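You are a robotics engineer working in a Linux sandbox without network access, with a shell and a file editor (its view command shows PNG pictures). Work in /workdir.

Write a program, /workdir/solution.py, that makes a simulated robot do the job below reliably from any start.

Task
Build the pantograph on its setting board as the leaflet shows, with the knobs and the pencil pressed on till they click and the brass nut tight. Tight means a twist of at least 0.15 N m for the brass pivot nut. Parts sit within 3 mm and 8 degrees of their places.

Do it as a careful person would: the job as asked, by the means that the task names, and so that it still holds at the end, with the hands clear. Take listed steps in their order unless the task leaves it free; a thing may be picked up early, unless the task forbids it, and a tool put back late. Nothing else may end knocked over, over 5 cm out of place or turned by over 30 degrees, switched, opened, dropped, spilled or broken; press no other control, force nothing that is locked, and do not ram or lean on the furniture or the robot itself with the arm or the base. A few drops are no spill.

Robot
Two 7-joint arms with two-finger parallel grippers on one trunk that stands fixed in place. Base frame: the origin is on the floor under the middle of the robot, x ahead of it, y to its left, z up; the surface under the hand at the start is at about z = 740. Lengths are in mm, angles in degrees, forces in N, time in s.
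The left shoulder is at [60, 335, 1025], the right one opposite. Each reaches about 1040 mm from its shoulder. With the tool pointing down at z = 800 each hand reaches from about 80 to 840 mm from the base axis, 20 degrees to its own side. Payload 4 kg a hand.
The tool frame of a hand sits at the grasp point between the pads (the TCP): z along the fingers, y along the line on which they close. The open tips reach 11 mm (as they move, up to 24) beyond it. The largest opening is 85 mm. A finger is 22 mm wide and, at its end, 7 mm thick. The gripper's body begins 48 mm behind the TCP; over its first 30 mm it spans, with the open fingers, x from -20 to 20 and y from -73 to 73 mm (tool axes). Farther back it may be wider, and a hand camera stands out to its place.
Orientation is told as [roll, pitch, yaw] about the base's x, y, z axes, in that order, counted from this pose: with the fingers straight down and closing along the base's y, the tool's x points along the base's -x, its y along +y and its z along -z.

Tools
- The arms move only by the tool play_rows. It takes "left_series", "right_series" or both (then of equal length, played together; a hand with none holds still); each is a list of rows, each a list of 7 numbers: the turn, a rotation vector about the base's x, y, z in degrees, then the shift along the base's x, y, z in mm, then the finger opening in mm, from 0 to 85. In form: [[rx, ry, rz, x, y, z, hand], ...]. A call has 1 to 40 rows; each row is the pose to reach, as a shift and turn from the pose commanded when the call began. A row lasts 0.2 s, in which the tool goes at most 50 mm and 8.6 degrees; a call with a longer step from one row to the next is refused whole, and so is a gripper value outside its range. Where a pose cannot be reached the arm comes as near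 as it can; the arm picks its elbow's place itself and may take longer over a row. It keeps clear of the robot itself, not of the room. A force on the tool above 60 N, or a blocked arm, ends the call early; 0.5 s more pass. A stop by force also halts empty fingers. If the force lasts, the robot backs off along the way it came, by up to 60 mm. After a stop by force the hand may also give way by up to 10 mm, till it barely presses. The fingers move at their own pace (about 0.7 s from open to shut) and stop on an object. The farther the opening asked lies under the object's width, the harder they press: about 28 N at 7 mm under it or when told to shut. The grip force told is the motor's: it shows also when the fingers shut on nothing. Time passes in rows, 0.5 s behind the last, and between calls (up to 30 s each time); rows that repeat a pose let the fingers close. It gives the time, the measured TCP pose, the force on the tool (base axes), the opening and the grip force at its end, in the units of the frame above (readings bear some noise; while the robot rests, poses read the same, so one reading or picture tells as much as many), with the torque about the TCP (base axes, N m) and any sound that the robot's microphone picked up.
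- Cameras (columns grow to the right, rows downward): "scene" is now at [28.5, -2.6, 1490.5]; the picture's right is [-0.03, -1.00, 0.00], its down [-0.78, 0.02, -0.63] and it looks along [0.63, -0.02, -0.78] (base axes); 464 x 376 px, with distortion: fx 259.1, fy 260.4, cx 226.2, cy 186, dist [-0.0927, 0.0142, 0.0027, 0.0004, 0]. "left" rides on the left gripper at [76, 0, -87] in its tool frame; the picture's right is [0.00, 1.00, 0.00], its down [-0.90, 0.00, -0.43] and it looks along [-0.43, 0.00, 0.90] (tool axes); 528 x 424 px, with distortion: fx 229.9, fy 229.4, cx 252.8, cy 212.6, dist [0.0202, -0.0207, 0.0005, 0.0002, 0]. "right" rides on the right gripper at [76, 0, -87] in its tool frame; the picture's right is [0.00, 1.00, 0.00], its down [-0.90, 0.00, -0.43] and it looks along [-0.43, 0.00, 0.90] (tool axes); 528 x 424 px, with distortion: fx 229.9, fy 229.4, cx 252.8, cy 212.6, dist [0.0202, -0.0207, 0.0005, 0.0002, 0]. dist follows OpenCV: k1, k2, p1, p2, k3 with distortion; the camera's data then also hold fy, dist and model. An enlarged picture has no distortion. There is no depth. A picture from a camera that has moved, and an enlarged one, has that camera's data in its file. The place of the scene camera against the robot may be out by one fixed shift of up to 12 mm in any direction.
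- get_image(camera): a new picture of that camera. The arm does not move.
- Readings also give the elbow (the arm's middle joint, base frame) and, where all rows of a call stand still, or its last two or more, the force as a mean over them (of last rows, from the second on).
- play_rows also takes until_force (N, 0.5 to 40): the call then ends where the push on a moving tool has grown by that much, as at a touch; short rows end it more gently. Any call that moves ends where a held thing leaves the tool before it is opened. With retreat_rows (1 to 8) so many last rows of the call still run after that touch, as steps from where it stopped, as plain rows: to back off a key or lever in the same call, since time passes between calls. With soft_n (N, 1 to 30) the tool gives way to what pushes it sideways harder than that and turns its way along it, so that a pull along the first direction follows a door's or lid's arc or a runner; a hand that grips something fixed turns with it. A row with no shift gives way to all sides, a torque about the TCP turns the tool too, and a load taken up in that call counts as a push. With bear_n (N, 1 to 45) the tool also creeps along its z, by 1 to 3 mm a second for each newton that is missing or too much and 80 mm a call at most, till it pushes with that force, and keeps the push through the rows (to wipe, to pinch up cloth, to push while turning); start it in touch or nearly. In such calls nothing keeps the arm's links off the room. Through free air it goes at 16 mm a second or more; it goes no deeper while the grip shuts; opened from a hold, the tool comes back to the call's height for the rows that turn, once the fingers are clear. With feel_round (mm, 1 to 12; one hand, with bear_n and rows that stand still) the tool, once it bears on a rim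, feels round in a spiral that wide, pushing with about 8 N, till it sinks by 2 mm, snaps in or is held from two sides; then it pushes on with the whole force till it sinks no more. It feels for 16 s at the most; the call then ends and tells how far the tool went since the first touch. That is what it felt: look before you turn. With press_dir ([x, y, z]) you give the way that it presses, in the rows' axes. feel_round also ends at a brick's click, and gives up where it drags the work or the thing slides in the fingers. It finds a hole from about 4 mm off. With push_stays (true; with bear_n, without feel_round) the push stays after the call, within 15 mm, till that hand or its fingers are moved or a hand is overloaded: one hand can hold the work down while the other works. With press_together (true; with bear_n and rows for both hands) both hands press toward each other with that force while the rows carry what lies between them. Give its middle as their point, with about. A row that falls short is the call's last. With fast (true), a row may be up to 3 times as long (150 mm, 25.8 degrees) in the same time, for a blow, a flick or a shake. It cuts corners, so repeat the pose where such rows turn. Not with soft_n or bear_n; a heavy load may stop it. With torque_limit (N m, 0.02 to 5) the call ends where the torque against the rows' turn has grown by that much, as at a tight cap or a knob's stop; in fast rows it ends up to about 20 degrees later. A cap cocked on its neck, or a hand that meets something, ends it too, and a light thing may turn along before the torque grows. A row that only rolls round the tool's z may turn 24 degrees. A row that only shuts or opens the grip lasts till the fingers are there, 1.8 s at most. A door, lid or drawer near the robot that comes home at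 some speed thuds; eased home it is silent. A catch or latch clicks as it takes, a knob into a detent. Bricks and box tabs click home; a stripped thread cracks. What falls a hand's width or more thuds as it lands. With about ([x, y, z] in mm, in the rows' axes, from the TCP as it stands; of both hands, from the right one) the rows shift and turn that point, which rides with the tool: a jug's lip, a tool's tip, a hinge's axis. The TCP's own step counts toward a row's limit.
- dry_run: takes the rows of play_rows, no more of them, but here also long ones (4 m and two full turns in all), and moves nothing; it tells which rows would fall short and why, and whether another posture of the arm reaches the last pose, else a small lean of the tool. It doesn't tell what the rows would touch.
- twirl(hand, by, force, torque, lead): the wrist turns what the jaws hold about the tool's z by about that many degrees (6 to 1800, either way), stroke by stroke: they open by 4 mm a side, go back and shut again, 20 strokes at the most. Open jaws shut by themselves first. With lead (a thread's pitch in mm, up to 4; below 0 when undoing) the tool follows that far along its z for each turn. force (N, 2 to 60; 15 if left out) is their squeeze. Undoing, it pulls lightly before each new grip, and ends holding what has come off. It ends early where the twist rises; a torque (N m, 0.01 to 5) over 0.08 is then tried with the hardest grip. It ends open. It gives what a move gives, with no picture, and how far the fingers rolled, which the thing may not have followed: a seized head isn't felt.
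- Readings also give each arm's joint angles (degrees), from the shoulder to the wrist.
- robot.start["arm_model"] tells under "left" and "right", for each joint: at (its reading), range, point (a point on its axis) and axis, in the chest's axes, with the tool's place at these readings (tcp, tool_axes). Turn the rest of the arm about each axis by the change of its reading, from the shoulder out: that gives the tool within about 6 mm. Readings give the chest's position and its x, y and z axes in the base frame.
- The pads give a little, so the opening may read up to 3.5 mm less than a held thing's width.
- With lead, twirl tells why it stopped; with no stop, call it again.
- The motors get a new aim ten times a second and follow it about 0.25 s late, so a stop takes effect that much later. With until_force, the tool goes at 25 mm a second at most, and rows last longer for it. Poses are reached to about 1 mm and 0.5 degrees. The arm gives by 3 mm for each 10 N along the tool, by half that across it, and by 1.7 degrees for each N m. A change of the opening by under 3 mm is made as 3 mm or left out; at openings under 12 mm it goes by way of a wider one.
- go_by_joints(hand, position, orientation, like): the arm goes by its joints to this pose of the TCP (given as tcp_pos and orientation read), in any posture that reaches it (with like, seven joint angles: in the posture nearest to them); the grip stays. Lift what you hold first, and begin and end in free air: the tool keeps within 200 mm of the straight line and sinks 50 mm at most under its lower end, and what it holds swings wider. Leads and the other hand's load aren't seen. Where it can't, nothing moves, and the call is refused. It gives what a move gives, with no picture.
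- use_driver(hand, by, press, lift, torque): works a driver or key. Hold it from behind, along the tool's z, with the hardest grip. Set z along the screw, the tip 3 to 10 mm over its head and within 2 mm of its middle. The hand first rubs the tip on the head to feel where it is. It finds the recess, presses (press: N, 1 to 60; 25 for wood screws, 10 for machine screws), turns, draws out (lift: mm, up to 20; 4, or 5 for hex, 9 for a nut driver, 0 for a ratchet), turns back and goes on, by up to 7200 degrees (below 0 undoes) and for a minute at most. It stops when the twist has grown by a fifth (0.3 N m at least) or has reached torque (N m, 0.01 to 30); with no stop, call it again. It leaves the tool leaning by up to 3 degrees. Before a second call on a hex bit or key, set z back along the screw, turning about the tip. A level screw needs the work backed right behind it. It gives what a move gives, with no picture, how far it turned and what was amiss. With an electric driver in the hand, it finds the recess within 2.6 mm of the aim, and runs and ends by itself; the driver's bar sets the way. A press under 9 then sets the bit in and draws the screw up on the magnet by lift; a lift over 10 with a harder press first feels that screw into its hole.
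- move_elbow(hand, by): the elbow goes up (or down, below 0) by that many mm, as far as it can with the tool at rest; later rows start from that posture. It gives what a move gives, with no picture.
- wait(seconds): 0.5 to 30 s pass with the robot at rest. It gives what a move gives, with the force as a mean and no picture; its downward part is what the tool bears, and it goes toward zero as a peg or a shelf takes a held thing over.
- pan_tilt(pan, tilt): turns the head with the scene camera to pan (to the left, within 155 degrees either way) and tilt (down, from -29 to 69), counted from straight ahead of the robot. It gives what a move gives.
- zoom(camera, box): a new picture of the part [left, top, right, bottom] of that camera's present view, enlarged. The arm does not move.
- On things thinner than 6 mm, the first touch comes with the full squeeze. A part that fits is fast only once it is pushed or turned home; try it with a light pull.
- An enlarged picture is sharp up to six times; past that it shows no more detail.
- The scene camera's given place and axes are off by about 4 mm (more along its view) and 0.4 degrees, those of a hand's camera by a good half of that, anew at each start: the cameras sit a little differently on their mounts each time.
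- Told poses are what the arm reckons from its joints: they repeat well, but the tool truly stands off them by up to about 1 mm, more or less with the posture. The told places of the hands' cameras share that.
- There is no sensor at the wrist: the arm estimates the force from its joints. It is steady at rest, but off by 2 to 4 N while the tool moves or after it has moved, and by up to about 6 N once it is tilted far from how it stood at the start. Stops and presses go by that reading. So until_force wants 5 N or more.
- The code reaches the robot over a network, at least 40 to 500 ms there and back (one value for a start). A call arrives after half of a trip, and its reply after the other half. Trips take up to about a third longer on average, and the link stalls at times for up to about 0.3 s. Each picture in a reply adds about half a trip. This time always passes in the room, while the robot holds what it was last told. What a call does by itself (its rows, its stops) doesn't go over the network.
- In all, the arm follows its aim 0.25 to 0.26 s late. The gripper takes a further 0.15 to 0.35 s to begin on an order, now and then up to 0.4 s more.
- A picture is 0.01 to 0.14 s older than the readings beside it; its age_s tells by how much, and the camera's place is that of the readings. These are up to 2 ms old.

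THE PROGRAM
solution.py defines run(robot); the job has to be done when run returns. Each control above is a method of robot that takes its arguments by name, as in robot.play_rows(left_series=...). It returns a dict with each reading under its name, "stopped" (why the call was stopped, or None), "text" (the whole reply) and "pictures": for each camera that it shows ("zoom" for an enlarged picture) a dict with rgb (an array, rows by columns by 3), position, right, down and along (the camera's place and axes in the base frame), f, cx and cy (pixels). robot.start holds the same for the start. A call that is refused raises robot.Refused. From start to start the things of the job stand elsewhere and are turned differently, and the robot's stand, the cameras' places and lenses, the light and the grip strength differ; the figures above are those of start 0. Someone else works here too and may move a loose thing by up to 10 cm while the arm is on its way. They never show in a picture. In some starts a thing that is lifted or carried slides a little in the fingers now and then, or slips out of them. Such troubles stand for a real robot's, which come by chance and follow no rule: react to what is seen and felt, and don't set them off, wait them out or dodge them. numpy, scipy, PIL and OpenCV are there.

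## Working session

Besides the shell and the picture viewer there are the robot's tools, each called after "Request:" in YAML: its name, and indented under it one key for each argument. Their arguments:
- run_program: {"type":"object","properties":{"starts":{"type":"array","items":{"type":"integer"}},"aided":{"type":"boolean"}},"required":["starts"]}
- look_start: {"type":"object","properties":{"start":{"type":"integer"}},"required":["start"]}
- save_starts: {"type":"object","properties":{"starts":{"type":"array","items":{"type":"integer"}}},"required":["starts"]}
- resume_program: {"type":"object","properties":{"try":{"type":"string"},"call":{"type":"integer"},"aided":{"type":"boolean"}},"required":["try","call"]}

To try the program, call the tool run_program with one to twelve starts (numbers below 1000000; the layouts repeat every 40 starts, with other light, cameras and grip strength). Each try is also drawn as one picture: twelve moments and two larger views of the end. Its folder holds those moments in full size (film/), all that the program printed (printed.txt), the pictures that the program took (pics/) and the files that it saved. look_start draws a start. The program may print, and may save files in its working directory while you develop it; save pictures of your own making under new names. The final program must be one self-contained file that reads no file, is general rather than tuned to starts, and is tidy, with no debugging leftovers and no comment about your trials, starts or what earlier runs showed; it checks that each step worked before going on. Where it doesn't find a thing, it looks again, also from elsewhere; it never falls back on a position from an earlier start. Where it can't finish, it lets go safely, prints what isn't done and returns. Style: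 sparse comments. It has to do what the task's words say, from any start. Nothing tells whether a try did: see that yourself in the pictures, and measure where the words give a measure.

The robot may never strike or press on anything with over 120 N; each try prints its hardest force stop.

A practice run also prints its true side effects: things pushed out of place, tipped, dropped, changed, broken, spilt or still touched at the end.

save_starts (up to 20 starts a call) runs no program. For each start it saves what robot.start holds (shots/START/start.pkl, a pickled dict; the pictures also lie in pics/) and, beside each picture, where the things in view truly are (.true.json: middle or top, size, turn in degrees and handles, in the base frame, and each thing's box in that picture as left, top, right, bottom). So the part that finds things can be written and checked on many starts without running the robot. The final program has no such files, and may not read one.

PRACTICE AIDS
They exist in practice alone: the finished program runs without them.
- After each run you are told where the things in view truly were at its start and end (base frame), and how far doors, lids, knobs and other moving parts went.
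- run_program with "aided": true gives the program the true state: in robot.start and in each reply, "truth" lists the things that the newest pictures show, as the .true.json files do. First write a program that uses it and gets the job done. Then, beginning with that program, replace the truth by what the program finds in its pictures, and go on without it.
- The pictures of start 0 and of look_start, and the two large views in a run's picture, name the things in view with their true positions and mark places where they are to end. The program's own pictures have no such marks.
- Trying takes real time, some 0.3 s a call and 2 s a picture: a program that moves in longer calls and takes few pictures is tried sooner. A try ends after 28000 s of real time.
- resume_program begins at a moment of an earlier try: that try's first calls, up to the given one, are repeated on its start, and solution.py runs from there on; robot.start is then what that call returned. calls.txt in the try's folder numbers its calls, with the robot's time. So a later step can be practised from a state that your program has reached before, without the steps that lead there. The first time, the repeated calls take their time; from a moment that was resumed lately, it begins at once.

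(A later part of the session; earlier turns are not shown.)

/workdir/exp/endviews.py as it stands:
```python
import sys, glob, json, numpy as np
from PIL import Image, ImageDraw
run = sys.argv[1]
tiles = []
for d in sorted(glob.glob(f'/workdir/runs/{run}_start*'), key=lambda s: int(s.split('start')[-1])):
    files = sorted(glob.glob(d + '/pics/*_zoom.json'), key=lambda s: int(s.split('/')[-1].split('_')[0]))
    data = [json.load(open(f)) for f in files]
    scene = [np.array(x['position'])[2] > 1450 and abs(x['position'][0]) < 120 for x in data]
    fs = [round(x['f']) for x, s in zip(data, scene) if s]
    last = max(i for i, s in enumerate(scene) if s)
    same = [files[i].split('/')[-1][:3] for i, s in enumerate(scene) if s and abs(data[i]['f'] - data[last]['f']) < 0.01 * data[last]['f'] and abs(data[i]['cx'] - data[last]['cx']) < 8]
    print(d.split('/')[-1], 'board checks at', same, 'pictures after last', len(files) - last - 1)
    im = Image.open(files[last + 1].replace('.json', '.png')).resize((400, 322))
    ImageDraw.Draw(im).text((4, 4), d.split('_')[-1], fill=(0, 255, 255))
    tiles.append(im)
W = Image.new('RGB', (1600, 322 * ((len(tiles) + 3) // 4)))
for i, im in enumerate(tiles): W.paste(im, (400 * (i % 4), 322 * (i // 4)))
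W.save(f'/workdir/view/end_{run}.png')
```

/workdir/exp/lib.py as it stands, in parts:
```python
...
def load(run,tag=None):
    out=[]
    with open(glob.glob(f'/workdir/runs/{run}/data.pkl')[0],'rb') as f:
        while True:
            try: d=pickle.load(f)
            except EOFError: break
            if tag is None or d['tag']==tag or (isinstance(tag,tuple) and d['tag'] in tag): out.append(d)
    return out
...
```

Request:
run_program:
  starts: [314,354,401,405,409,413,417,421,424,427,430,433]

```text
start 314: the program ran to its end; ended at 885 s after 403 calls; force stops 0; side effects: none; picture: runs/035_start314/film.png
truly, at the start (base frame, mm): white glide middle [614.0, 569.0, 751.0], turned 1.0 degrees; white glide middle [466.0, 309.0, 776.0], turned -78.0 degrees; red tracer middle [469.0, 470.0, 776.0], turned -165.0 degrees; white glide middle [697.0, 507.0, 776.0], turned -54.0 degrees; plain long bar middle [620.0, 315.0, 764.0], turned -180.0 degrees; short bar middle [620.0, 380.0, 764.0], turned -180.0 degrees; pencil bar middle [620.0, -135.0, 770.0], turned -180.0 degrees; short bar middle [620.0, -200.0, 764.0], turned -180.0 degrees; pivot knob middle [478.0, -212.0, 759.0], turned 23.0 degrees; pivot knob middle [786.0, -273.0, 747.0], turned -4.0 degrees; pivot knob middle [479.0, -318.0, 759.0], turned 139.0 degrees; pivot knob middle [523.0, -255.0, 759.0], turned -94.0 degrees; brass pivot nut middle [472.0, -266.0, 759.0], turned -30.0 degrees; collared pencil middle [745.0, -210.0, 801.0], turned -90.0 degrees; pantograph parts board middle [620.0, 90.0, 774.0], turned -90.0 degrees; setting board middle [645.0, 90.0, 776.0], turned -90.0 degrees
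truly, at the end (base frame, mm): white glide middle [660.0, 21.0, 783.0], turned 11.0 degrees; white glide middle [660.0, 161.0, 783.0], turned -94.0 degrees; red tracer middle [575.0, 91.0, 783.0], turned 148.0 degrees; plain long bar middle [660.0, 161.0, 788.0], turned 141.0 degrees; short bar middle [618.0, 56.0, 788.0], turned 140.0 degrees; pencil bar middle [660.0, 21.0, 802.0], turned -140.0 degrees; short bar middle [618.0, 126.0, 796.0], turned -141.0 degrees; pivot knob middle [745.0, 91.0, 807.0], turned 68.0 degrees; pivot knob middle [660.0, 161.0, 807.0], turned -92.0 degrees; brass pivot nut middle [575.0, 231.0, 799.0], turned -39.0 degrees; collared pencil middle [576.0, -49.0, 806.0], turned -75.0 degrees

start 354: the program ran to its end; ended at 921 s after 430 calls; force stops 0; side effects: none; picture: runs/035_start354/film.png
truly, at the start (base frame, mm): white glide middle [614.0, 569.0, 751.0], turned 1.0 degrees; white glide middle [466.0, 309.0, 776.0], turned -78.0 degrees; red tracer middle [469.0, 470.0, 776.0], turned -165.0 degrees; white glide middle [697.0, 507.0, 776.0], turned -54.0 degrees; plain long bar middle [620.0, 315.0, 764.0], turned -180.0 degrees; short bar middle [620.0, 380.0, 764.0], turned -180.0 degrees; pencil bar middle [620.0, -135.0, 770.0], turned -180.0 degrees; short bar middle [620.0, -200.0, 764.0], turned -180.0 degrees; pivot knob middle [478.0, -212.0, 759.0], turned 23.0 degrees; pivot knob middle [786.0, -273.0, 747.0], turned -4.0 degrees; pivot knob middle [479.0, -318.0, 759.0], turned 139.0 degrees; pivot knob middle [523.0, -255.0, 759.0], turned -94.0 degrees; brass pivot nut middle [472.0, -266.0, 759.0], turned -30.0 degrees; collared pencil middle [745.0, -210.0, 801.0],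 turned -90.0 degrees; pantograph parts board middle [620.0, 90.0, 774.0], turned -90.0 degrees; setting board middle [645.0, 90.0, 776.0], turned -90.0 degrees
truly, at the end (base frame, mm): white glide middle [660.0, 20.0, 783.0], turned 13.0 degrees; white glide middle [660.0, 160.0, 783.0], turned -93.0 degrees; red tracer middle [576.0, 90.0, 783.0], turned 148.0 degrees; white glide middle [745.0, 90.0, 783.0], turned -83.0 degrees; plain long bar middle [660.0, 160.0, 788.0], turned 141.0 degrees; short bar middle [618.0, 55.0, 788.0], turned 140.0 degrees; pencil bar middle [661.0, 21.0, 802.0], turned -140.0 degrees; short bar middle [618.0, 126.0, 796.0], turned -141.0 degrees; brass pivot nut middle [575.0, 230.0, 799.0], turned -38.0 degrees; collared pencil middle [576.0, -50.0, 806.0], turned -74.0 degrees

start 401: the program ran to its end; ended at 858 s after 393 calls; force stops 0; side effects: none; picture: runs/035_start401/film.png
truly, at the start (base frame, mm): white glide middle [832.0, 422.0, 751.0], turned -89.0 degrees; white glide middle [488.0, 155.0, 776.0], turned -86.0 degrees; red tracer middle [520.0, 320.0, 776.0], turned 180.0 degrees; plain long bar middle [620.0, 265.0, 764.0], turned -180.0 degrees; short bar middle [620.0, 330.0, 764.0], turned -180.0 degrees; pencil bar middle [620.0, -185.0, 770.0], turned -180.0 degrees; short bar middle [620.0, -250.0, 764.0], turned -180.0 degrees; pivot knob middle [507.0, -300.0, 759.0], turned 38.0 degrees; pivot knob middle [726.0, -376.0, 759.0], turned -43.0 degrees; pivot knob middle [647.0, -373.0, 759.0], turned 120.0 degrees; pivot knob middle [765.0, -364.0, 759.0], turned -152.0 degrees; brass pivot nut middle [785.0, -316.0, 750.0], turned 117.0 degrees; collared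 pencil middle [745.0, -260.0, 801.0], turned -90.0 degrees; pantograph parts board middle [620.0, 40.0, 774.0], turned -90.0 degrees; setting board middle [645.0, 40.0, 776.0], turned -90.0 degrees
truly, at the end (base frame, mm): white glide middle [661.0, -29.0, 783.0], turned 146.0 degrees; white glide middle [661.0, 111.0, 783.0], turned -86.0 degrees; red tracer middle [576.0, 41.0, 783.0], turned 147.0 degrees; plain long bar middle [661.0, 110.0, 788.0], turned 141.0 degrees; short bar middle [619.0, 6.0, 788.0], turned 141.0 degrees; pencil bar middle [661.0, -29.0, 802.0], turned -141.0 degrees; short bar middle [618.0, 76.0, 796.0], turned -141.0 degrees; pivot knob middle [661.0, -29.0, 807.0], turned 53.0 degrees; pivot knob middle [746.0, 41.0, 807.0], turned -42.0 degrees; pivot knob middle [661.0, 111.0, 807.0], turned 135.0 degrees; pivot knob middle [576.0, 41.0, 807.0], turned -106.0 degrees; brass pivot nut middle [575.0, 180.0, 799.0], turned 172.0 degrees; collared pencil middle [576.0, -98.0, 806.0], turned -72.0 degrees

start 405: the program ran to its end; ended at 1005 s after 390 calls; force stops 0; side effects: none; picture: runs/035_start405/film.png
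truly, at the start (base frame, mm): white glide middle [446.0, 325.0, 776.0], turned 111.0 degrees; white glide middle [469.0, 215.0, 776.0], turned -4.0 degrees; red tracer middle [705.0, 372.0, 764.0], turned -61.0 degrees; white glide middle [420.0, 371.0, 764.0], turned 131.0 degrees; plain long bar middle [570.0, 165.0, 764.0], turned -180.0 degrees; short bar middle [570.0, 230.0, 764.0], turned -180.0 degrees; pencil bar middle [570.0, -285.0, 770.0], turned -180.0 degrees; short bar middle [570.0, -350.0, 764.0], turned -180.0 degrees; pivot knob middle [402.0, -395.0, 747.0], turned 63.0 degrees; pivot knob middle [465.0, -318.0, 759.0], turned 177.0 degrees; pivot knob middle [442.0, -355.0, 759.0], turned 91.0 degrees; pivot knob middle [700.0, -415.0, 759.0], turned -151.0 degrees; brass pivot nut middle [419.0, -452.0, 759.0], turned -175.0 degrees; collared pencil middle [695.0, -360.0, 801.0], turned -90.0 degrees; setting board middle [595.0, -60.0, 776.0], turned -90.0 degrees; pantograph parts board middle [570.0, -60.0, 774.0], turned -90.0 degrees
truly, at the end (base frame, mm): white glide middle [611.0, 11.0, 783.0], turned 80.0 degrees; white glide middle [696.0, -59.0, 783.0], turned 46.0 degrees; red tracer middle [526.0, -59.0, 783.0], turned -106.0 degrees; white glide middle [611.0, -129.0, 783.0], turned -50.0 degrees; plain long bar middle [611.0, 11.0, 788.0], turned 141.0 degrees; short bar middle [569.0, -94.0, 788.0], turned 140.0 degrees; pencil bar middle [611.0, -129.0, 802.0], turned -140.0 degrees; short bar middle [568.0, -24.0, 796.0], turned -141.0 degrees; pivot knob middle [526.0, -59.0, 807.0], turned 108.0 degrees; pivot knob middle [696.0, -59.0, 807.0], turned -168.0 degrees; pivot knob middle [611.0, -129.0, 807.0],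 turned 178.0 degrees; brass pivot nut middle [526.0, 81.0, 799.0], turned -140.0 degrees; collared pencil middle [527.0, -199.0, 806.0], turned -60.0 degrees

start 409: the program ran to its end; ended at 881 s after 440 calls; force stops 0; side effects: none; picture: runs/035_start409/film.png
truly, at the start (base frame, mm): white glide middle [467.0, 109.0, 776.0], turned 136.0 degrees; white glide middle [516.0, 310.0, 776.0], turned 12.0 degrees; red tracer middle [765.0, 455.0, 776.0], turned 162.0 degrees; white glide middle [501.0, 362.0, 776.0], turned -91.0 degrees; plain long bar middle [620.0, 265.0, 764.0], turned -180.0 degrees; short bar middle [620.0, 330.0, 764.0], turned -180.0 degrees; pencil bar middle [620.0, -185.0, 770.0], turned -180.0 degrees; short bar middle [620.0, -250.0, 764.0], turned -180.0 degrees; pivot knob middle [774.0, -345.0, 759.0], turned -30.0 degrees; pivot knob middle [724.0, -317.0, 759.0], turned 118.0 degrees; pivot knob middle [430.0, -316.0, 747.0], turned 92.0 degrees; pivot knob middle [519.0, -264.0, 759.0], turned 60.0 degrees; brass pivot nut middle [577.0, -378.0, 759.0], turned 162.0 degrees; collared pencil middle [745.0, -260.0, 801.0], turned -90.0 degrees; pantograph parts board middle [620.0, 40.0, 774.0], turned -90.0 degrees; setting board middle [645.0, 40.0, 776.0], turned -90.0 degrees
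truly, at the end (base frame, mm): white glide middle [661.0, -29.0, 783.0], turned 101.0 degrees; white glide middle [746.0, 41.0, 783.0], turned 40.0 degrees; red tracer middle [576.0, 41.0, 783.0], turned 118.0 degrees; white glide middle [660.0, 111.0, 783.0], turned -118.0 degrees; plain long bar middle [660.0, 111.0, 788.0], turned 141.0 degrees; short bar middle [619.0, 6.0, 788.0], turned 140.0 degrees; pencil bar middle [661.0, -29.0, 802.0], turned -140.0 degrees; short bar middle [618.0, 76.0, 796.0], turned -141.0 degrees; pivot knob middle [746.0, 41.0, 807.0], turned -30.0 degrees; pivot knob middle [660.0, 111.0, 807.0], turned 133.0 degrees; pivot knob middle [576.0, 41.0, 807.0], turned 91.0 degrees; pivot knob middle [661.0, -29.0, 807.0], turned 74.0 degrees; brass pivot nut middle [575.0, 181.0, 799.0], turned -129.0 degrees; collared pencil middle [577.0, -99.0, 806.0], turned -74.0 degrees

start 413: the program ran to its end; ended at 1121 s after 459 calls; force stops 0; side effects: none; picture: runs/035_start413/film.png
truly, at the start (base frame, mm): white glide middle [503.0, 390.0, 776.0], turned 61.0 degrees; white glide middle [496.0, 140.0, 776.0], turned -126.0 degrees; red tracer middle [604.0, 423.0, 764.0], turned 64.0 degrees; white glide middle [690.0, 403.0, 776.0], turned -15.0 degrees; plain long bar middle [620.0, 215.0, 764.0], turned -180.0 degrees; short bar middle [620.0, 280.0, 764.0], turned -180.0 degrees; pencil bar middle [620.0, -235.0, 770.0], turned -180.0 degrees; short bar middle [620.0, -300.0, 764.0], turned -180.0 degrees; pivot knob middle [491.0, -382.0, 759.0], turned -116.0 degrees; pivot knob middle [453.0, -350.0, 747.0], turned -137.0 degrees; pivot knob middle [747.0, -441.0, 749.0], turned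 178.0 degrees; pivot knob middle [451.0, -422.0, 749.0], turned 103.0 degrees; brass pivot nut middle [453.0, -130.0, 750.0], turned -173.0 degrees; collared pencil middle [745.0, -310.0, 801.0], turned -90.0 degrees; setting board middle [645.0, -10.0, 776.0], turned -90.0 degrees; pantograph parts board middle [620.0, -10.0, 774.0], turned -90.0 degrees
truly, at the end (base frame, mm): white glide middle [661.0, 60.0, 783.0], turned 73.0 degrees; white glide middle [746.0, -9.0, 783.0], turned -158.0 degrees; red tracer middle [576.0, -9.0, 783.0], turned 12.0 degrees; white glide middle [661.0, -79.0, 783.0], turned -56.0 degrees; plain long bar middle [661.0, 60.0, 788.0], turned 141.0 degrees; short bar middle [618.0, 26.0, 796.0], turned -141.0 degrees; pencil bar middle [662.0, -80.0, 802.0], turned -140.0 degrees; short bar middle [619.0, -44.0, 788.0], turned 140.0 degrees; pivot knob middle [576.0, -9.0, 807.0], turned -5.0 degrees; brass pivot nut middle [576.0, 130.0, 799.0], turned 138.0 degrees; collared pencil middle [577.0, -150.0, 806.0], turned -58.0 degrees

start 417: the program ran to its end; ended at 995 s after 454 calls; force stops 0; side effects: none; picture: runs/035_start417/film.png
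truly, at the start (base frame, mm): white glide middle [452.0, 253.0, 764.0], turned 160.0 degrees; white glide middle [518.0, 298.0, 776.0], turned 116.0 degrees; red tracer middle [660.0, 401.0, 776.0], turned 135.0 degrees; white glide middle [786.0, 420.0, 764.0], turned 40.0 degrees; plain long bar middle [620.0, 215.0, 764.0], turned -180.0 degrees; short bar middle [620.0, 280.0, 764.0], turned -180.0 degrees; pencil bar middle [620.0, -235.0, 770.0], turned -180.0 degrees; short bar middle [620.0, -300.0, 764.0], turned -180.0 degrees; pivot knob middle [475.0, -89.0, 759.0], turned 149.0 degrees; pivot knob middle [420.0, -337.0, 747.0], turned 110.0 degrees; pivot knob middle [448.0, -401.0, 749.0], turned 90.0 degrees; pivot knob middle [657.0, -381.0, 759.0], turned 21.0 degrees; brass pivot nut middle [789.0, -421.0, 747.0], turned 23.0 degrees; collared pencil middle [745.0, -310.0, 801.0], turned -90.0 degrees; pantograph parts board middle [620.0, -10.0, 774.0], turned -90.0 degrees; setting board middle [645.0, -10.0, 776.0], turned -90.0 degrees
truly, at the end (base frame, mm): white glide middle [661.0, -79.0, 783.0], turned -147.0 degrees; white glide middle [661.0, 60.0, 783.0], turned 100.0 degrees; red tracer middle [576.0, -9.0, 783.0], turned 92.0 degrees; plain long bar middle [661.0, 60.0, 788.0], turned 140.0 degrees; short bar middle [619.0, 26.0, 796.0], turned -141.0 degrees; pencil bar middle [661.0, -79.0, 802.0], turned -141.0 degrees; short bar middle [619.0, -44.0, 788.0], turned 141.0 degrees; pivot knob middle [746.0, -10.0, 807.0], turned -166.0 degrees; pivot knob middle [576.0, -9.0, 807.0], turned -179.0 degrees; pivot knob middle [661.0, -79.0, 807.0], turned 52.0 degrees; pivot knob middle [661.0, 60.0, 807.0], turned 93.0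 degrees; brass pivot nut middle [576.0, 130.0, 799.0], turned 44.0 degrees; collared pencil middle [576.0, -149.0, 806.0], turned -74.0 degrees

start 421: the program ran to its end; ended at 846 s after 389 calls; force stops 0; side effects: none; picture: runs/035_start421/film.png
truly, at the start (base frame, mm): white glide middle [606.0, 505.0, 776.0], turned 49.0 degrees; white glide middle [477.0, 353.0, 776.0], turned -69.0 degrees; red tracer middle [484.0, 555.0, 751.0], turned 171.0 degrees; plain long bar middle [620.0, 315.0, 764.0], turned -180.0 degrees; short bar middle [620.0, 380.0, 764.0], turned 180.0 degrees; pencil bar middle [620.0, -135.0, 770.0], turned -180.0 degrees; short bar middle [620.0, -200.0, 764.0], turned 180.0 degrees; pivot knob middle [723.0, -275.0, 759.0], turned -16.0 degrees; pivot knob middle [469.0, -92.0, 759.0], turned 132.0 degrees; pivot knob middle [606.0, -286.0, 759.0], turned 71.0 degrees; pivot knob middle [762.0, -328.0, 759.0], turned 96.0 degrees; brass pivot nut middle [493.0, -252.0, 759.0], turned -147.0 degrees; collared pencil middle [745.0, -210.0, 801.0], turned -90.0 degrees; setting board middle [645.0, 90.0, 776.0], turned -90.0 degrees; pantograph parts board middle [620.0, 90.0, 774.0], turned -90.0 degrees
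truly, at the end (base frame, mm): white glide middle [746.0, 91.0, 783.0], turned 33.0 degrees; white glide middle [661.0, 160.0, 783.0], turned -103.0 degrees; red tracer middle [576.0, 90.0, 783.0], turned -115.0 degrees; plain long bar middle [661.0, 160.0, 788.0], turned 141.0 degrees; short bar middle [618.0, 56.0, 788.0], turned 141.0 degrees; pencil bar middle [661.0, 21.0, 802.0], turned -140.0 degrees; short bar middle [618.0, 126.0, 796.0], turned -141.0 degrees; pivot knob middle [576.0, 90.0, 807.0], turned 90.0 degrees; pivot knob middle [746.0, 91.0, 807.0], turned 177.0 degrees; pivot knob middle [661.0, 21.0, 807.0], turned 131.0 degrees; pivot knob middle [661.0, 160.0, 807.0], turned 108.0 degrees; brass pivot nut middle [575.0, 230.0, 799.0], turned -158.0 degrees; collared pencil middle [577.0, -50.0, 806.0], turned -74.0 degrees

start 424: the program ran to its end; ended at 999 s after 391 calls; force stops 0; side effects: none; picture: runs/035_start424/film.png
truly, at the start (base frame, mm): white glide middle [524.0, 453.0, 776.0], turned 162.0 degrees; white glide middle [581.0, 454.0, 776.0], turned 171.0 degrees; red tracer middle [734.0, 417.0, 764.0], turned 75.0 degrees; white glide middle [421.0, 360.0, 776.0], turned 82.0 degrees; plain long bar middle [570.0, 265.0, 764.0], turned -180.0 degrees; short bar middle [570.0, 330.0, 764.0], turned -180.0 degrees; pencil bar middle [570.0, -185.0, 770.0], turned -180.0 degrees; short bar middle [570.0, -250.0, 764.0], turned -180.0 degrees; pivot knob middle [572.0, -391.0, 747.0], turned 179.0 degrees; pivot knob middle [477.0, -360.0, 759.0], turned -69.0 degrees; pivot knob middle [698.0, -422.0, 747.0], turned -99.0 degrees; pivot knob middle [498.0, -286.0, 759.0], turned 155.0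 degrees; brass pivot nut middle [434.0, -226.0, 759.0], turned 1.0 degrees; collared pencil middle [695.0, -260.0, 801.0], turned -90.0 degrees; setting board middle [595.0, 40.0, 776.0], turned -90.0 degrees; pantograph parts board middle [570.0, 40.0, 774.0], turned -90.0 degrees
truly, at the end (base frame, mm): white glide middle [611.0, -29.0, 783.0], turned 40.0 degrees; white glide middle [611.0, 111.0, 783.0], turned 97.0 degrees; red tracer middle [526.0, 41.0, 783.0], turned 31.0 degrees; white glide middle [696.0, 41.0, 783.0], turned -68.0 degrees; plain long bar middle [611.0, 111.0, 788.0], turned 141.0 degrees; short bar middle [569.0, 6.0, 788.0], turned 141.0 degrees; pencil bar middle [611.0, -29.0, 802.0], turned -140.0 degrees; short bar middle [568.0, 76.0, 796.0], turned -141.0 degrees; pivot knob middle [611.0, -29.0, 807.0], turned 118.0 degrees; pivot knob middle [611.0, 111.0, 807.0], turned -9.0 degrees; pivot knob middle [526.0, 41.0, 807.0], turned 135.0 degrees; pivot knob middle [696.0, 41.0, 807.0], turned 110.0 degrees; brass pivot nut middle [526.0, 180.0, 799.0], turned 6.0 degrees; collared pencil middle [527.0, -99.0, 806.0], turned -72.0 degrees

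start 427: the program ran to its end; ended at 885 s after 394 calls; force stops 0; side effects: none; picture: runs/035_start427/film.png
truly, at the start (base frame, mm): white glide middle [400.0, 171.0, 764.0], turned 87.0 degrees; white glide middle [492.0, 318.0, 764.0], turned -37.0 degrees; red tracer middle [535.0, 294.0, 776.0], turned 114.0 degrees; white glide middle [636.0, 299.0, 776.0], turned -170.0 degrees; plain long bar middle [570.0, 115.0, 764.0], turned -180.0 degrees; short bar middle [570.0, 180.0, 764.0], turned -180.0 degrees; pencil bar middle [570.0, -335.0, 770.0], turned -180.0 degrees; short bar middle [570.0, -400.0, 764.0], turned -180.0 degrees; pivot knob middle [611.0, -553.0, 747.0], turned 0.0 degrees; pivot knob middle [569.0, -506.0, 759.0], turned -36.0 degrees; pivot knob middle [483.0, -455.0, 759.0], turned 90.0 degrees; brass pivot nut middle [471.0, -517.0, 759.0], turned 78.0 degrees; collared pencil middle [695.0, -410.0, 801.0], turned -90.0 degrees; setting board middle [595.0, -110.0, 776.0], turned -90.0 degrees; pantograph parts board middle [570.0, -110.0, 774.0], turned -90.0 degrees
truly, at the end (base frame, mm): white glide middle [696.0, -109.0, 783.0], turned 57.0 degrees; white glide middle [611.0, -39.0, 783.0], turned -68.0 degrees; red tracer middle [526.0, -109.0, 783.0], turned 82.0 degrees; white glide middle [611.0, -179.0, 783.0], turned 174.0 degrees; plain long bar middle [611.0, -39.0, 788.0], turned 141.0 degrees; short bar middle [569.0, -74.0, 796.0], turned -141.0 degrees; pencil bar middle [611.0, -179.0, 802.0], turned -140.0 degrees; short bar middle [569.0, -144.0, 788.0], turned 140.0 degrees; pivot knob middle [526.0, -109.0, 807.0], turned 157.0 degrees; pivot knob middle [611.0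, -179.0, 807.0], turned -145.0 degrees; pivot knob middle [611.0, -39.0, 807.0], turned -67.0 degrees; pivot knob middle [696.0, -109.0, 807.0], turned 135.0 degrees; brass pivot nut middle [526.0, 31.0, 799.0], turned 124.0 degrees; collared pencil middle [527.0, -250.0, 806.0], turned -75.0 degrees

start 430: the program ran to its end; ended at 864 s after 401 calls; force stops 0; side effects: none; picture: runs/035_start430/film.png
truly, at the start (base frame, mm): white glide middle [451.0, 342.0, 776.0], turned -123.0 degrees; white glide middle [537.0, 393.0, 776.0], turned 170.0 degrees; red tracer middle [469.0, 419.0, 764.0], turned -127.0 degrees; white glide middle [587.0, 469.0, 751.0], turned -180.0 degrees; plain long bar middle [570.0, 215.0, 764.0], turned -180.0 degrees; short bar middle [570.0, 280.0, 764.0], turned -180.0 degrees; pencil bar middle [570.0, -235.0, 770.0], turned -180.0 degrees; short bar middle [570.0, -300.0, 764.0], turned -180.0 degrees; pivot knob middle [669.0, -465.0, 747.0], turned -116.0 degrees; pivot knob middle [488.0, -347.0, 759.0], turned -71.0 degrees; pivot knob middle [438.0, -364.0, 759.0], turned 72.0 degrees; pivot knob middle [704.0, -415.0, 759.0], turned 77.0 degrees; brass pivot nut middle [526.0, -410.0, 759.0], turned 153.0 degrees; collared pencil middle [695.0, -310.0, 801.0], turned -90.0 degrees; setting board middle [595.0, -10.0, 776.0], turned -90.0 degrees; pantograph parts board middle [570.0, -10.0, 774.0], turned -90.0 degrees
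truly, at the end (base frame, mm): white glide middle [611.0, 61.0, 783.0], turned 177.0 degrees; white glide middle [696.0, -9.0, 783.0], turned -176.0 degrees; red tracer middle [526.0, -9.0, 783.0], turned -169.0 degrees; white glide middle [611.0, -79.0, 783.0], turned 176.0 degrees; plain long bar middle [611.0, 61.0, 788.0], turned 141.0 degrees; short bar middle [569.0, -44.0, 788.0], turned 141.0 degrees; pencil bar middle [611.0, -79.0, 802.0], turned -140.0 degrees; short bar middle [568.0, 26.0, 796.0], turned -141.0 degrees; pivot knob middle [526.0, -9.0, 807.0], turned 105.0 degrees; pivot knob middle [611.0, 61.0, 807.0], turned -26.0 degrees; pivot knob middle [611.0, -79.0, 807.0], turned 103.0 degrees; pivot knob middle [696.0, -9.0, 807.0], turned 106.0 degrees; brass pivot nut middle [526.0, 131.0, 799.0], turned -138.0 degrees; collared pencil middle [527.0, -149.0, 806.0], turned -73.0 degrees

start 433: the program ran to its end; ended at 824 s after 408 calls; force stops 0; side effects: none; picture: runs/035_start433/film.png
truly, at the start (base frame, mm): white glide middle [452.0, 262.0, 776.0], turned -16.0 degrees; white glide middle [439.0, 335.0, 776.0], turned 77.0 degrees; red tracer middle [424.0, 419.0, 764.0], turned 55.0 degrees; white glide middle [612.0, 404.0, 776.0], turned -72.0 degrees; plain long bar middle [570.0, 215.0, 764.0], turned -180.0 degrees; short bar middle [570.0, 280.0, 764.0], turned -180.0 degrees; pencil bar middle [570.0, -235.0, 770.0], turned -180.0 degrees; short bar middle [570.0, -300.0, 764.0], turned -180.0 degrees; pivot knob middle [576.0, -468.0, 747.0], turned 26.0 degrees; pivot knob middle [435.0, -386.0, 759.0], turned 21.0 degrees; pivot knob middle [480.0, -351.0, 759.0], turned 117.0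 degrees; pivot knob middle [599.0, -384.0, 759.0], turned -102.0 degrees; brass pivot nut middle [437.0, -113.0, 759.0], turned 108.0 degrees; collared pencil middle [695.0, -310.0, 801.0], turned -90.0 degrees; setting board middle [595.0, -10.0, 776.0], turned -90.0 degrees; pantograph parts board middle [570.0, -10.0, 774.0], turned -90.0 degrees
truly, at the end (base frame, mm): white glide middle [611.0, 61.0, 783.0], turned -31.0 degrees; white glide middle [611.0, -79.0, 783.0], turned -58.0 degrees; red tracer middle [526.0, -9.0, 783.0], turned -19.0 degrees; white glide middle [696.0, -9.0, 783.0], turned -72.0 degrees; plain long bar middle [611.0, 61.0, 788.0], turned 141.0 degrees; short bar middle [569.0, -44.0, 788.0], turned 140.0 degrees; pencil bar middle [611.0, -79.0, 802.0], turned -140.0 degrees; short bar middle [569.0, 26.0, 796.0], turned -141.0 degrees; pivot knob middle [526.0, -9.0, 807.0], turned -179.0 degrees; pivot knob middle [611.0, -79.0, 807.0], turned 51.0 degrees; pivot knob middle [611.0, 61.0, 807.0], turned 162.0 degrees; pivot knob middle [696.0, -9.0, 807.0], turned -117.0 degrees; brass pivot nut middle [526.0, 130.0, 799.0], turned 113.0 degrees; collared pencil middle [527.0, -150.0, 806.0], turned -75.0 degrees
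```

```bash
cd /workdir && cp solution.py exp/final_035.py && wc -c runs/035_*/printed.txt | tail -1; python3 exp/endviews.py 035
```

```text
0 total
035_start314 board checks at ['439'] pictures after last 4
035_start354 board checks at ['350', '469'] pictures after last 4
035_start401 board checks at ['435'] pictures after last 2
035_start405 board checks at ['248', '428'] pictures after last 4
035_start409 board checks at ['009', '206', '477'] pictures after last 4
035_start413 board checks at ['009', '255', '499'] pictures after last 4
035_start417 board checks at ['498'] pictures after last 2
035_start421 board checks at ['009', '424'] pictures after last 4
035_start424 board checks at ['437'] pictures after last 2
035_start427 board checks at ['435'] pictures after last 2
035_start430 board checks at ['437'] pictures after last 4
035_start433 board checks at ['321', '445'] pictures after last 4
```

View /workdir/view/end_035.png

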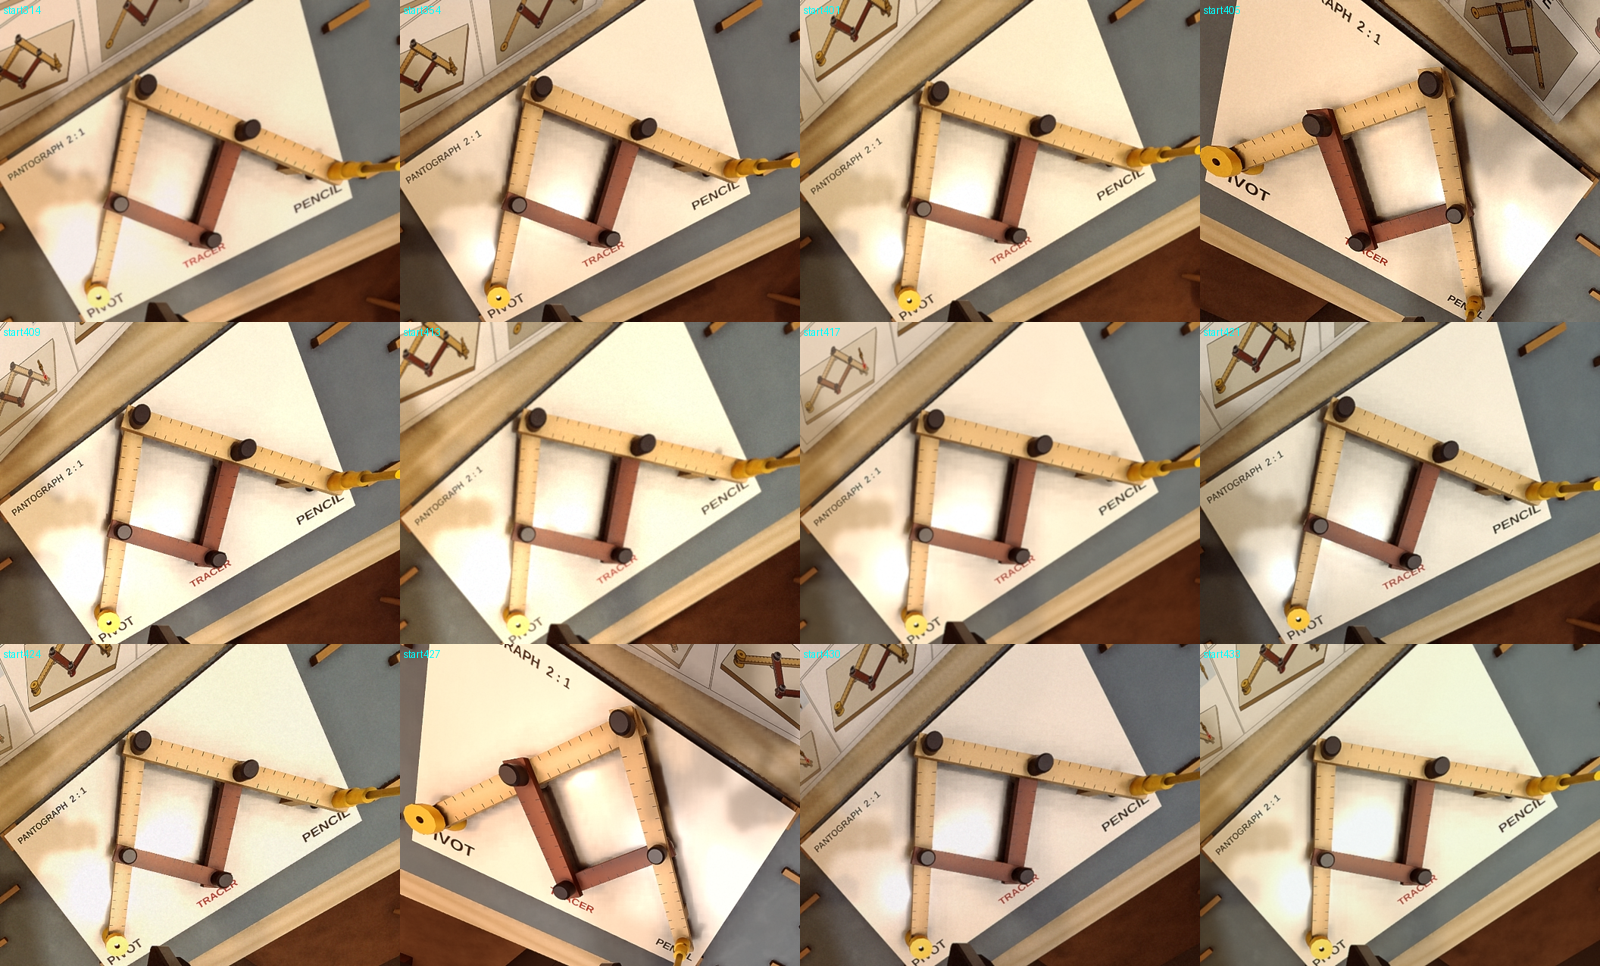

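View /workdir/runs/035_start354/film.png

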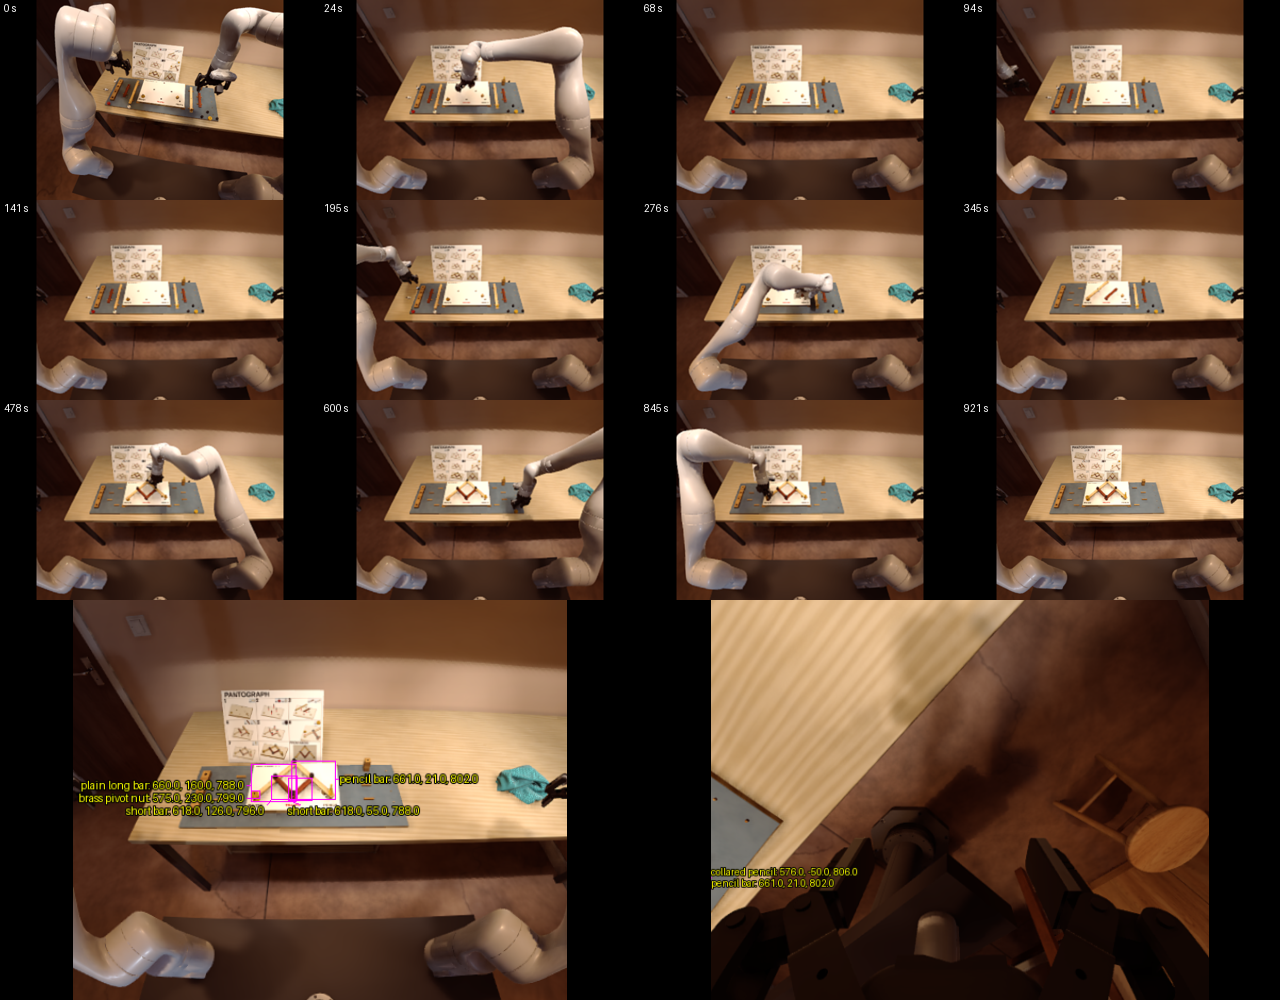

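```bash
cd /workdir && cat > exp/mis2.py <<'EOF'
import sys, glob
from PIL import Image, ImageDraw
rows = []
for spec in sys.argv[2:]:
    run, n = spec.split(':'); n = int(n)
    files = sorted(glob.glob(f'/workdir/runs/{run}/pics/*_zoom.png'), key=lambda s: int(s.split('/')[-1].split('_')[0]))
    nums = [int(f.split('/')[-1].split('_')[0]) for f in files]
    i = nums.index(n)
    calls = [l.split() for l in open(f'/workdir/runs/{run}/calls.txt')]
    z = [k for k, c in enumerate(calls) if c[-1] == 'zoom']
    print(run, ' | '.join(f'{c[1]} {c[-1][:4]}' for c in calls[z[i - 1]:z[i] + 1]))
    rows.append([(run, nums[j], files[j]) for j in range(i - 2, i + 5) if j != i])
W = Image.new('RGB', (280 * 6, 225 * len(rows)))
for r, row in enumerate(rows):
    for c, (run, n, f) in enumerate(row):
        im = Image.open(f).convert('RGB').resize((280, 225)); ImageDraw.Draw(im).text((4, 4), f'{run} {n}', fill=(0, 255, 255)); W.paste(im, (280 * c, 225 * r))
W.save(sys.argv[1])
EOF
python3 exp/mis2.py view/mis_c.png 035_start354:350 035_start405:248 035_start409:206 035_start413:255 035_start433:321; cmp solution.py runs/035_start433/solution.py && echo "solution.py is the tried file"
```

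```text
035_start354 506.8 zoom | 508.1 play | 509.4 play | 510.8 play | 512.2 play | 513.4 play | 517.4 play | 520.2 go_b | 520.3 zoom
035_start405 438.2 zoom | 440.0 play | 441.4 play | 442.9 play | 445.1 play | 446.6 play | 448.4 play | 450.1 play | 453.4 play | 453.9 zoom
035_start409 285.9 zoom | 287.2 play | 288.2 play | 289.3 play | 290.5 play | 291.6 play | 293.0 play | 294.2 play | 297.4 play | 297.5 zoom
035_start413 428.5 zoom | 430.1 play | 431.4 play | 433.1 play | 435.2 play | 436.6 play | 438.2 play | 439.7 play | 443.3 play | 443.7 zoom
035_start433 422.1 zoom | 423.4 play | 424.5 play | 425.6 play | 430.1 play | 431.3 play | 432.5 play | 433.6 play | 437.6 play | 437.6 zoom
solution.py is the tried file
```

View /workdir/view/mis_c.png

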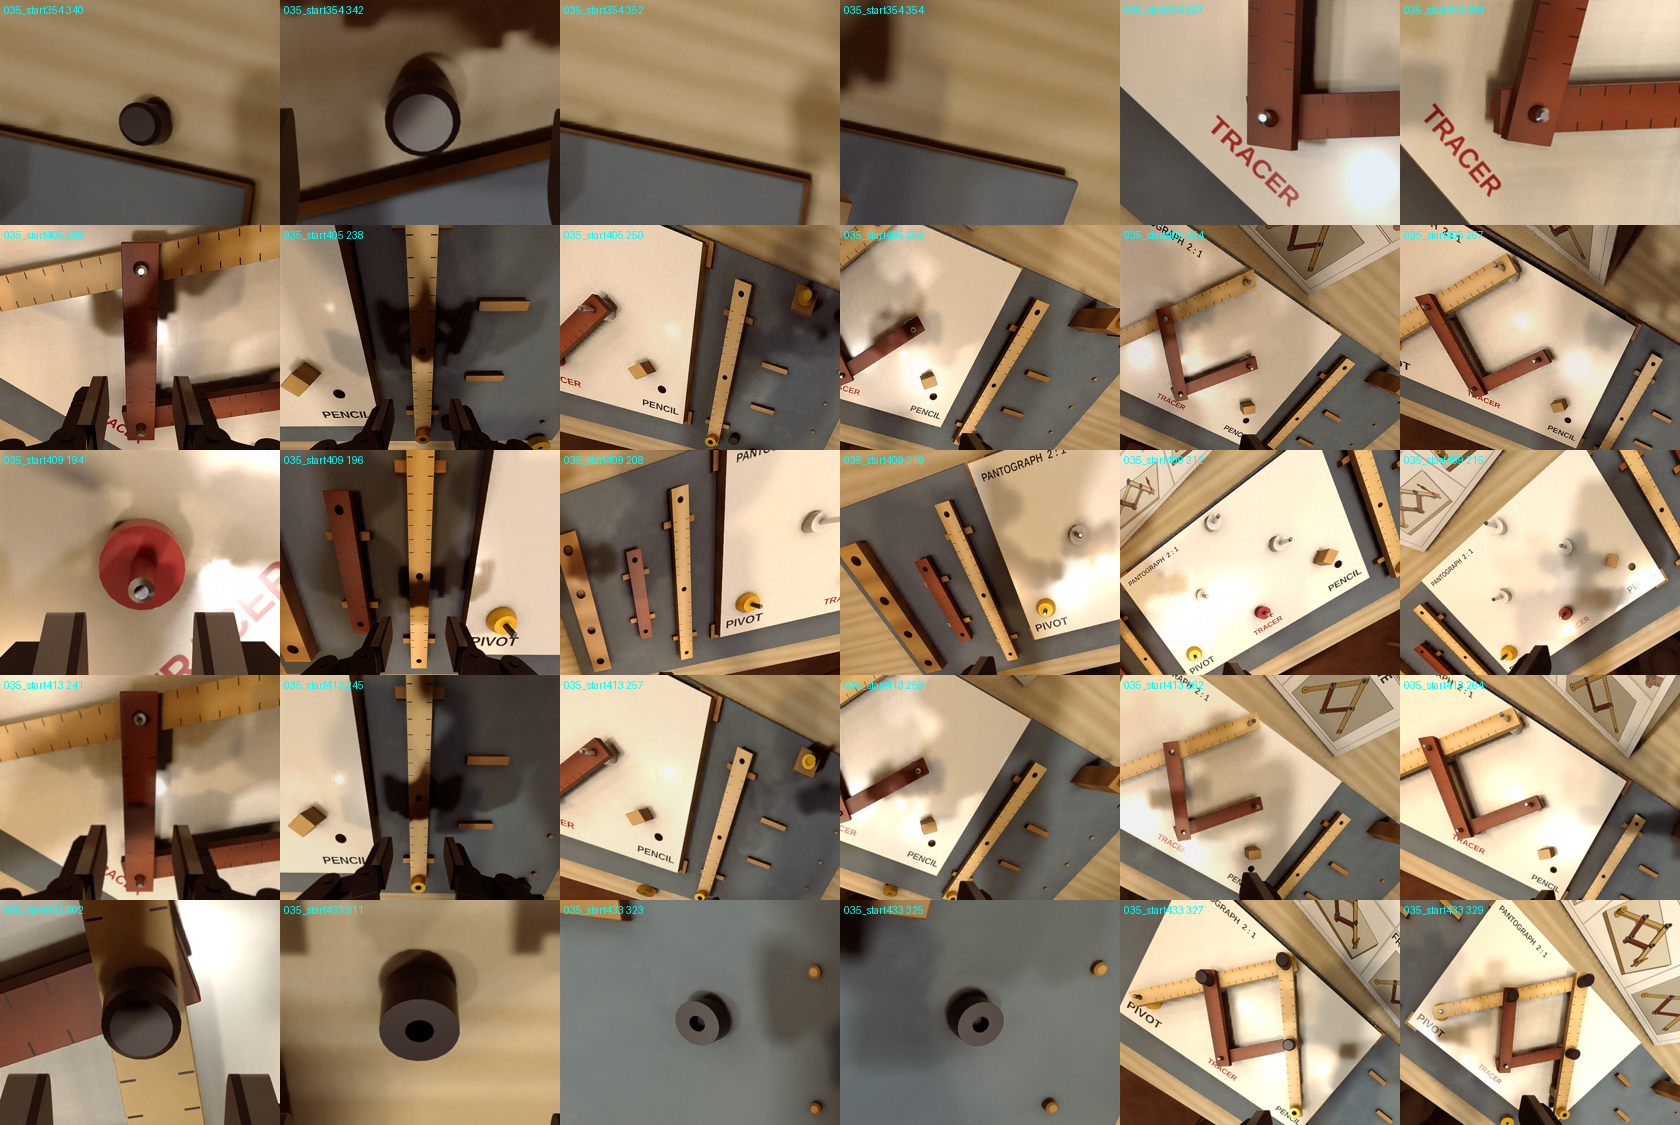

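```bash
cd /workdir && python3 - <<'EOF'
import glob, json, numpy as np
from PIL import Image, ImageDraw
files = sorted(glob.glob('runs/035_start354/pics/*_zoom.png'), key=lambda s: int(s.split('/')[-1].split('_')[0]))
sel = [f for f in files if 342 <= int(f.split('/')[-1].split('_')[0]) <= 385][:12]
W = Image.new('RGB', (400*4, 322*3))
for i, f in enumerate(sel):
    d = json.load(open(f.replace('.png', '.json')))
    ray = np.array(d['along']) + (264-d['cx'])/d['f']*np.array(d['right']) + (212-d['cy'])/d['f']*np.array(d['down'])
    p = np.array(d['position']); p = p + ray*(750-p[2])/ray[2]
    im = Image.open(f).convert('RGB').resize((400, 322)); ImageDraw.Draw(im).text((4,4), f.split('/')[-1][:3] + ' ' + str(p[:2].round()), fill=(0,255,255)); W.paste(im, (400*(i%4), 322*(i//4)))
W.save('view/m354.png')
EOF
```

```text
(no output)
```

View /workdir/view/m354.png

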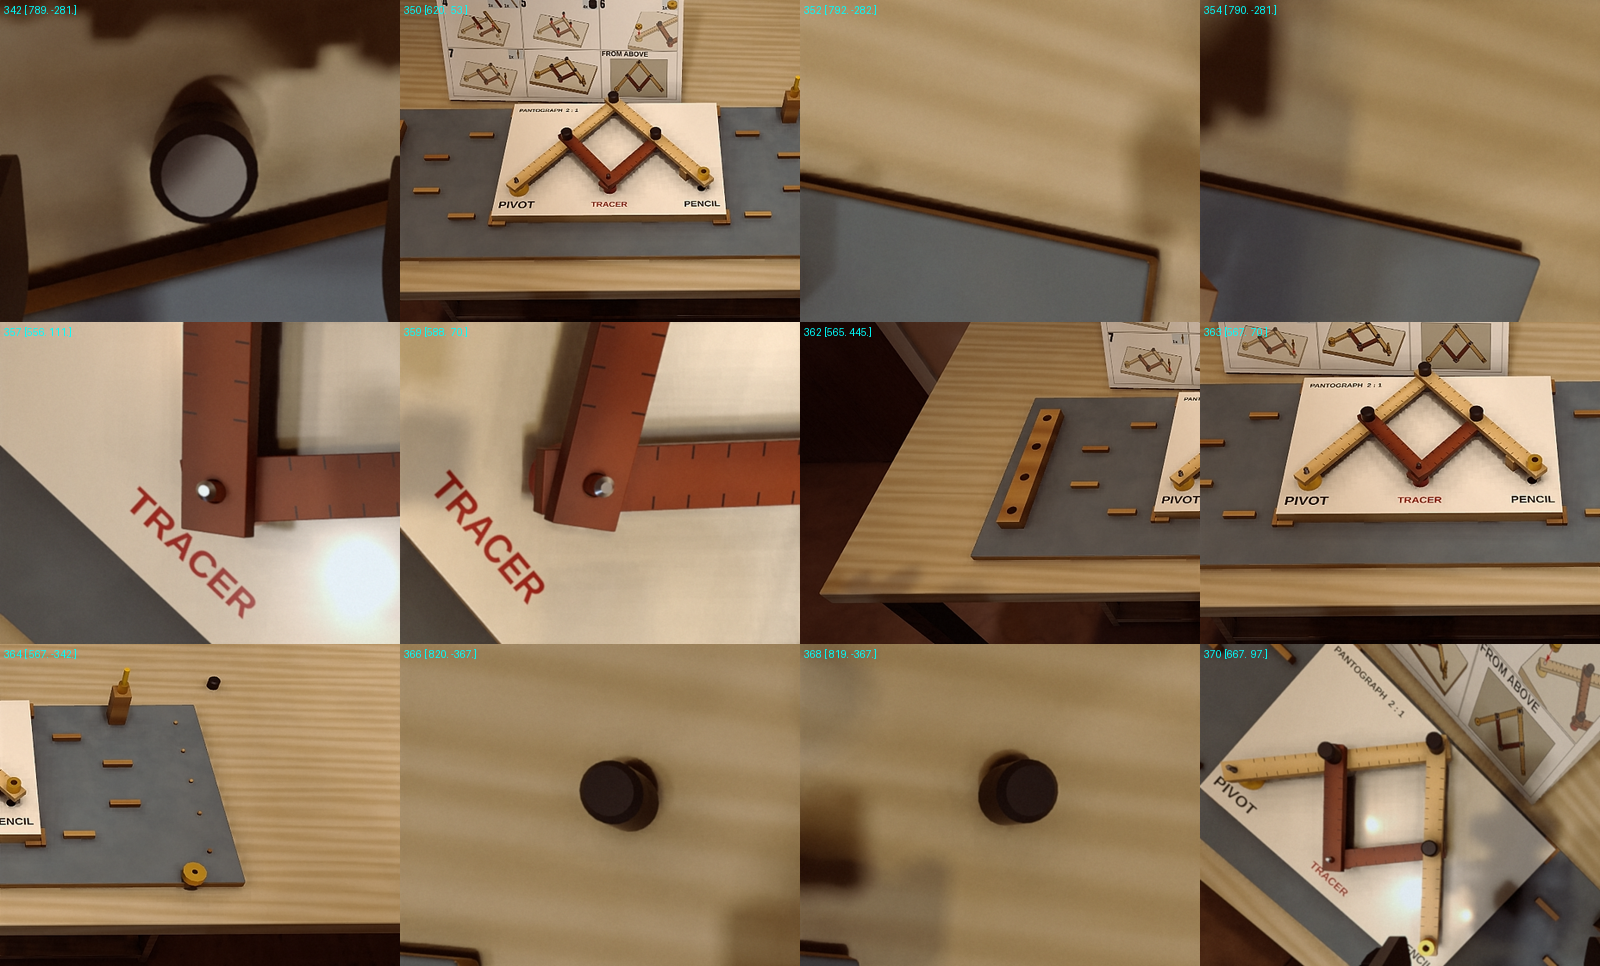

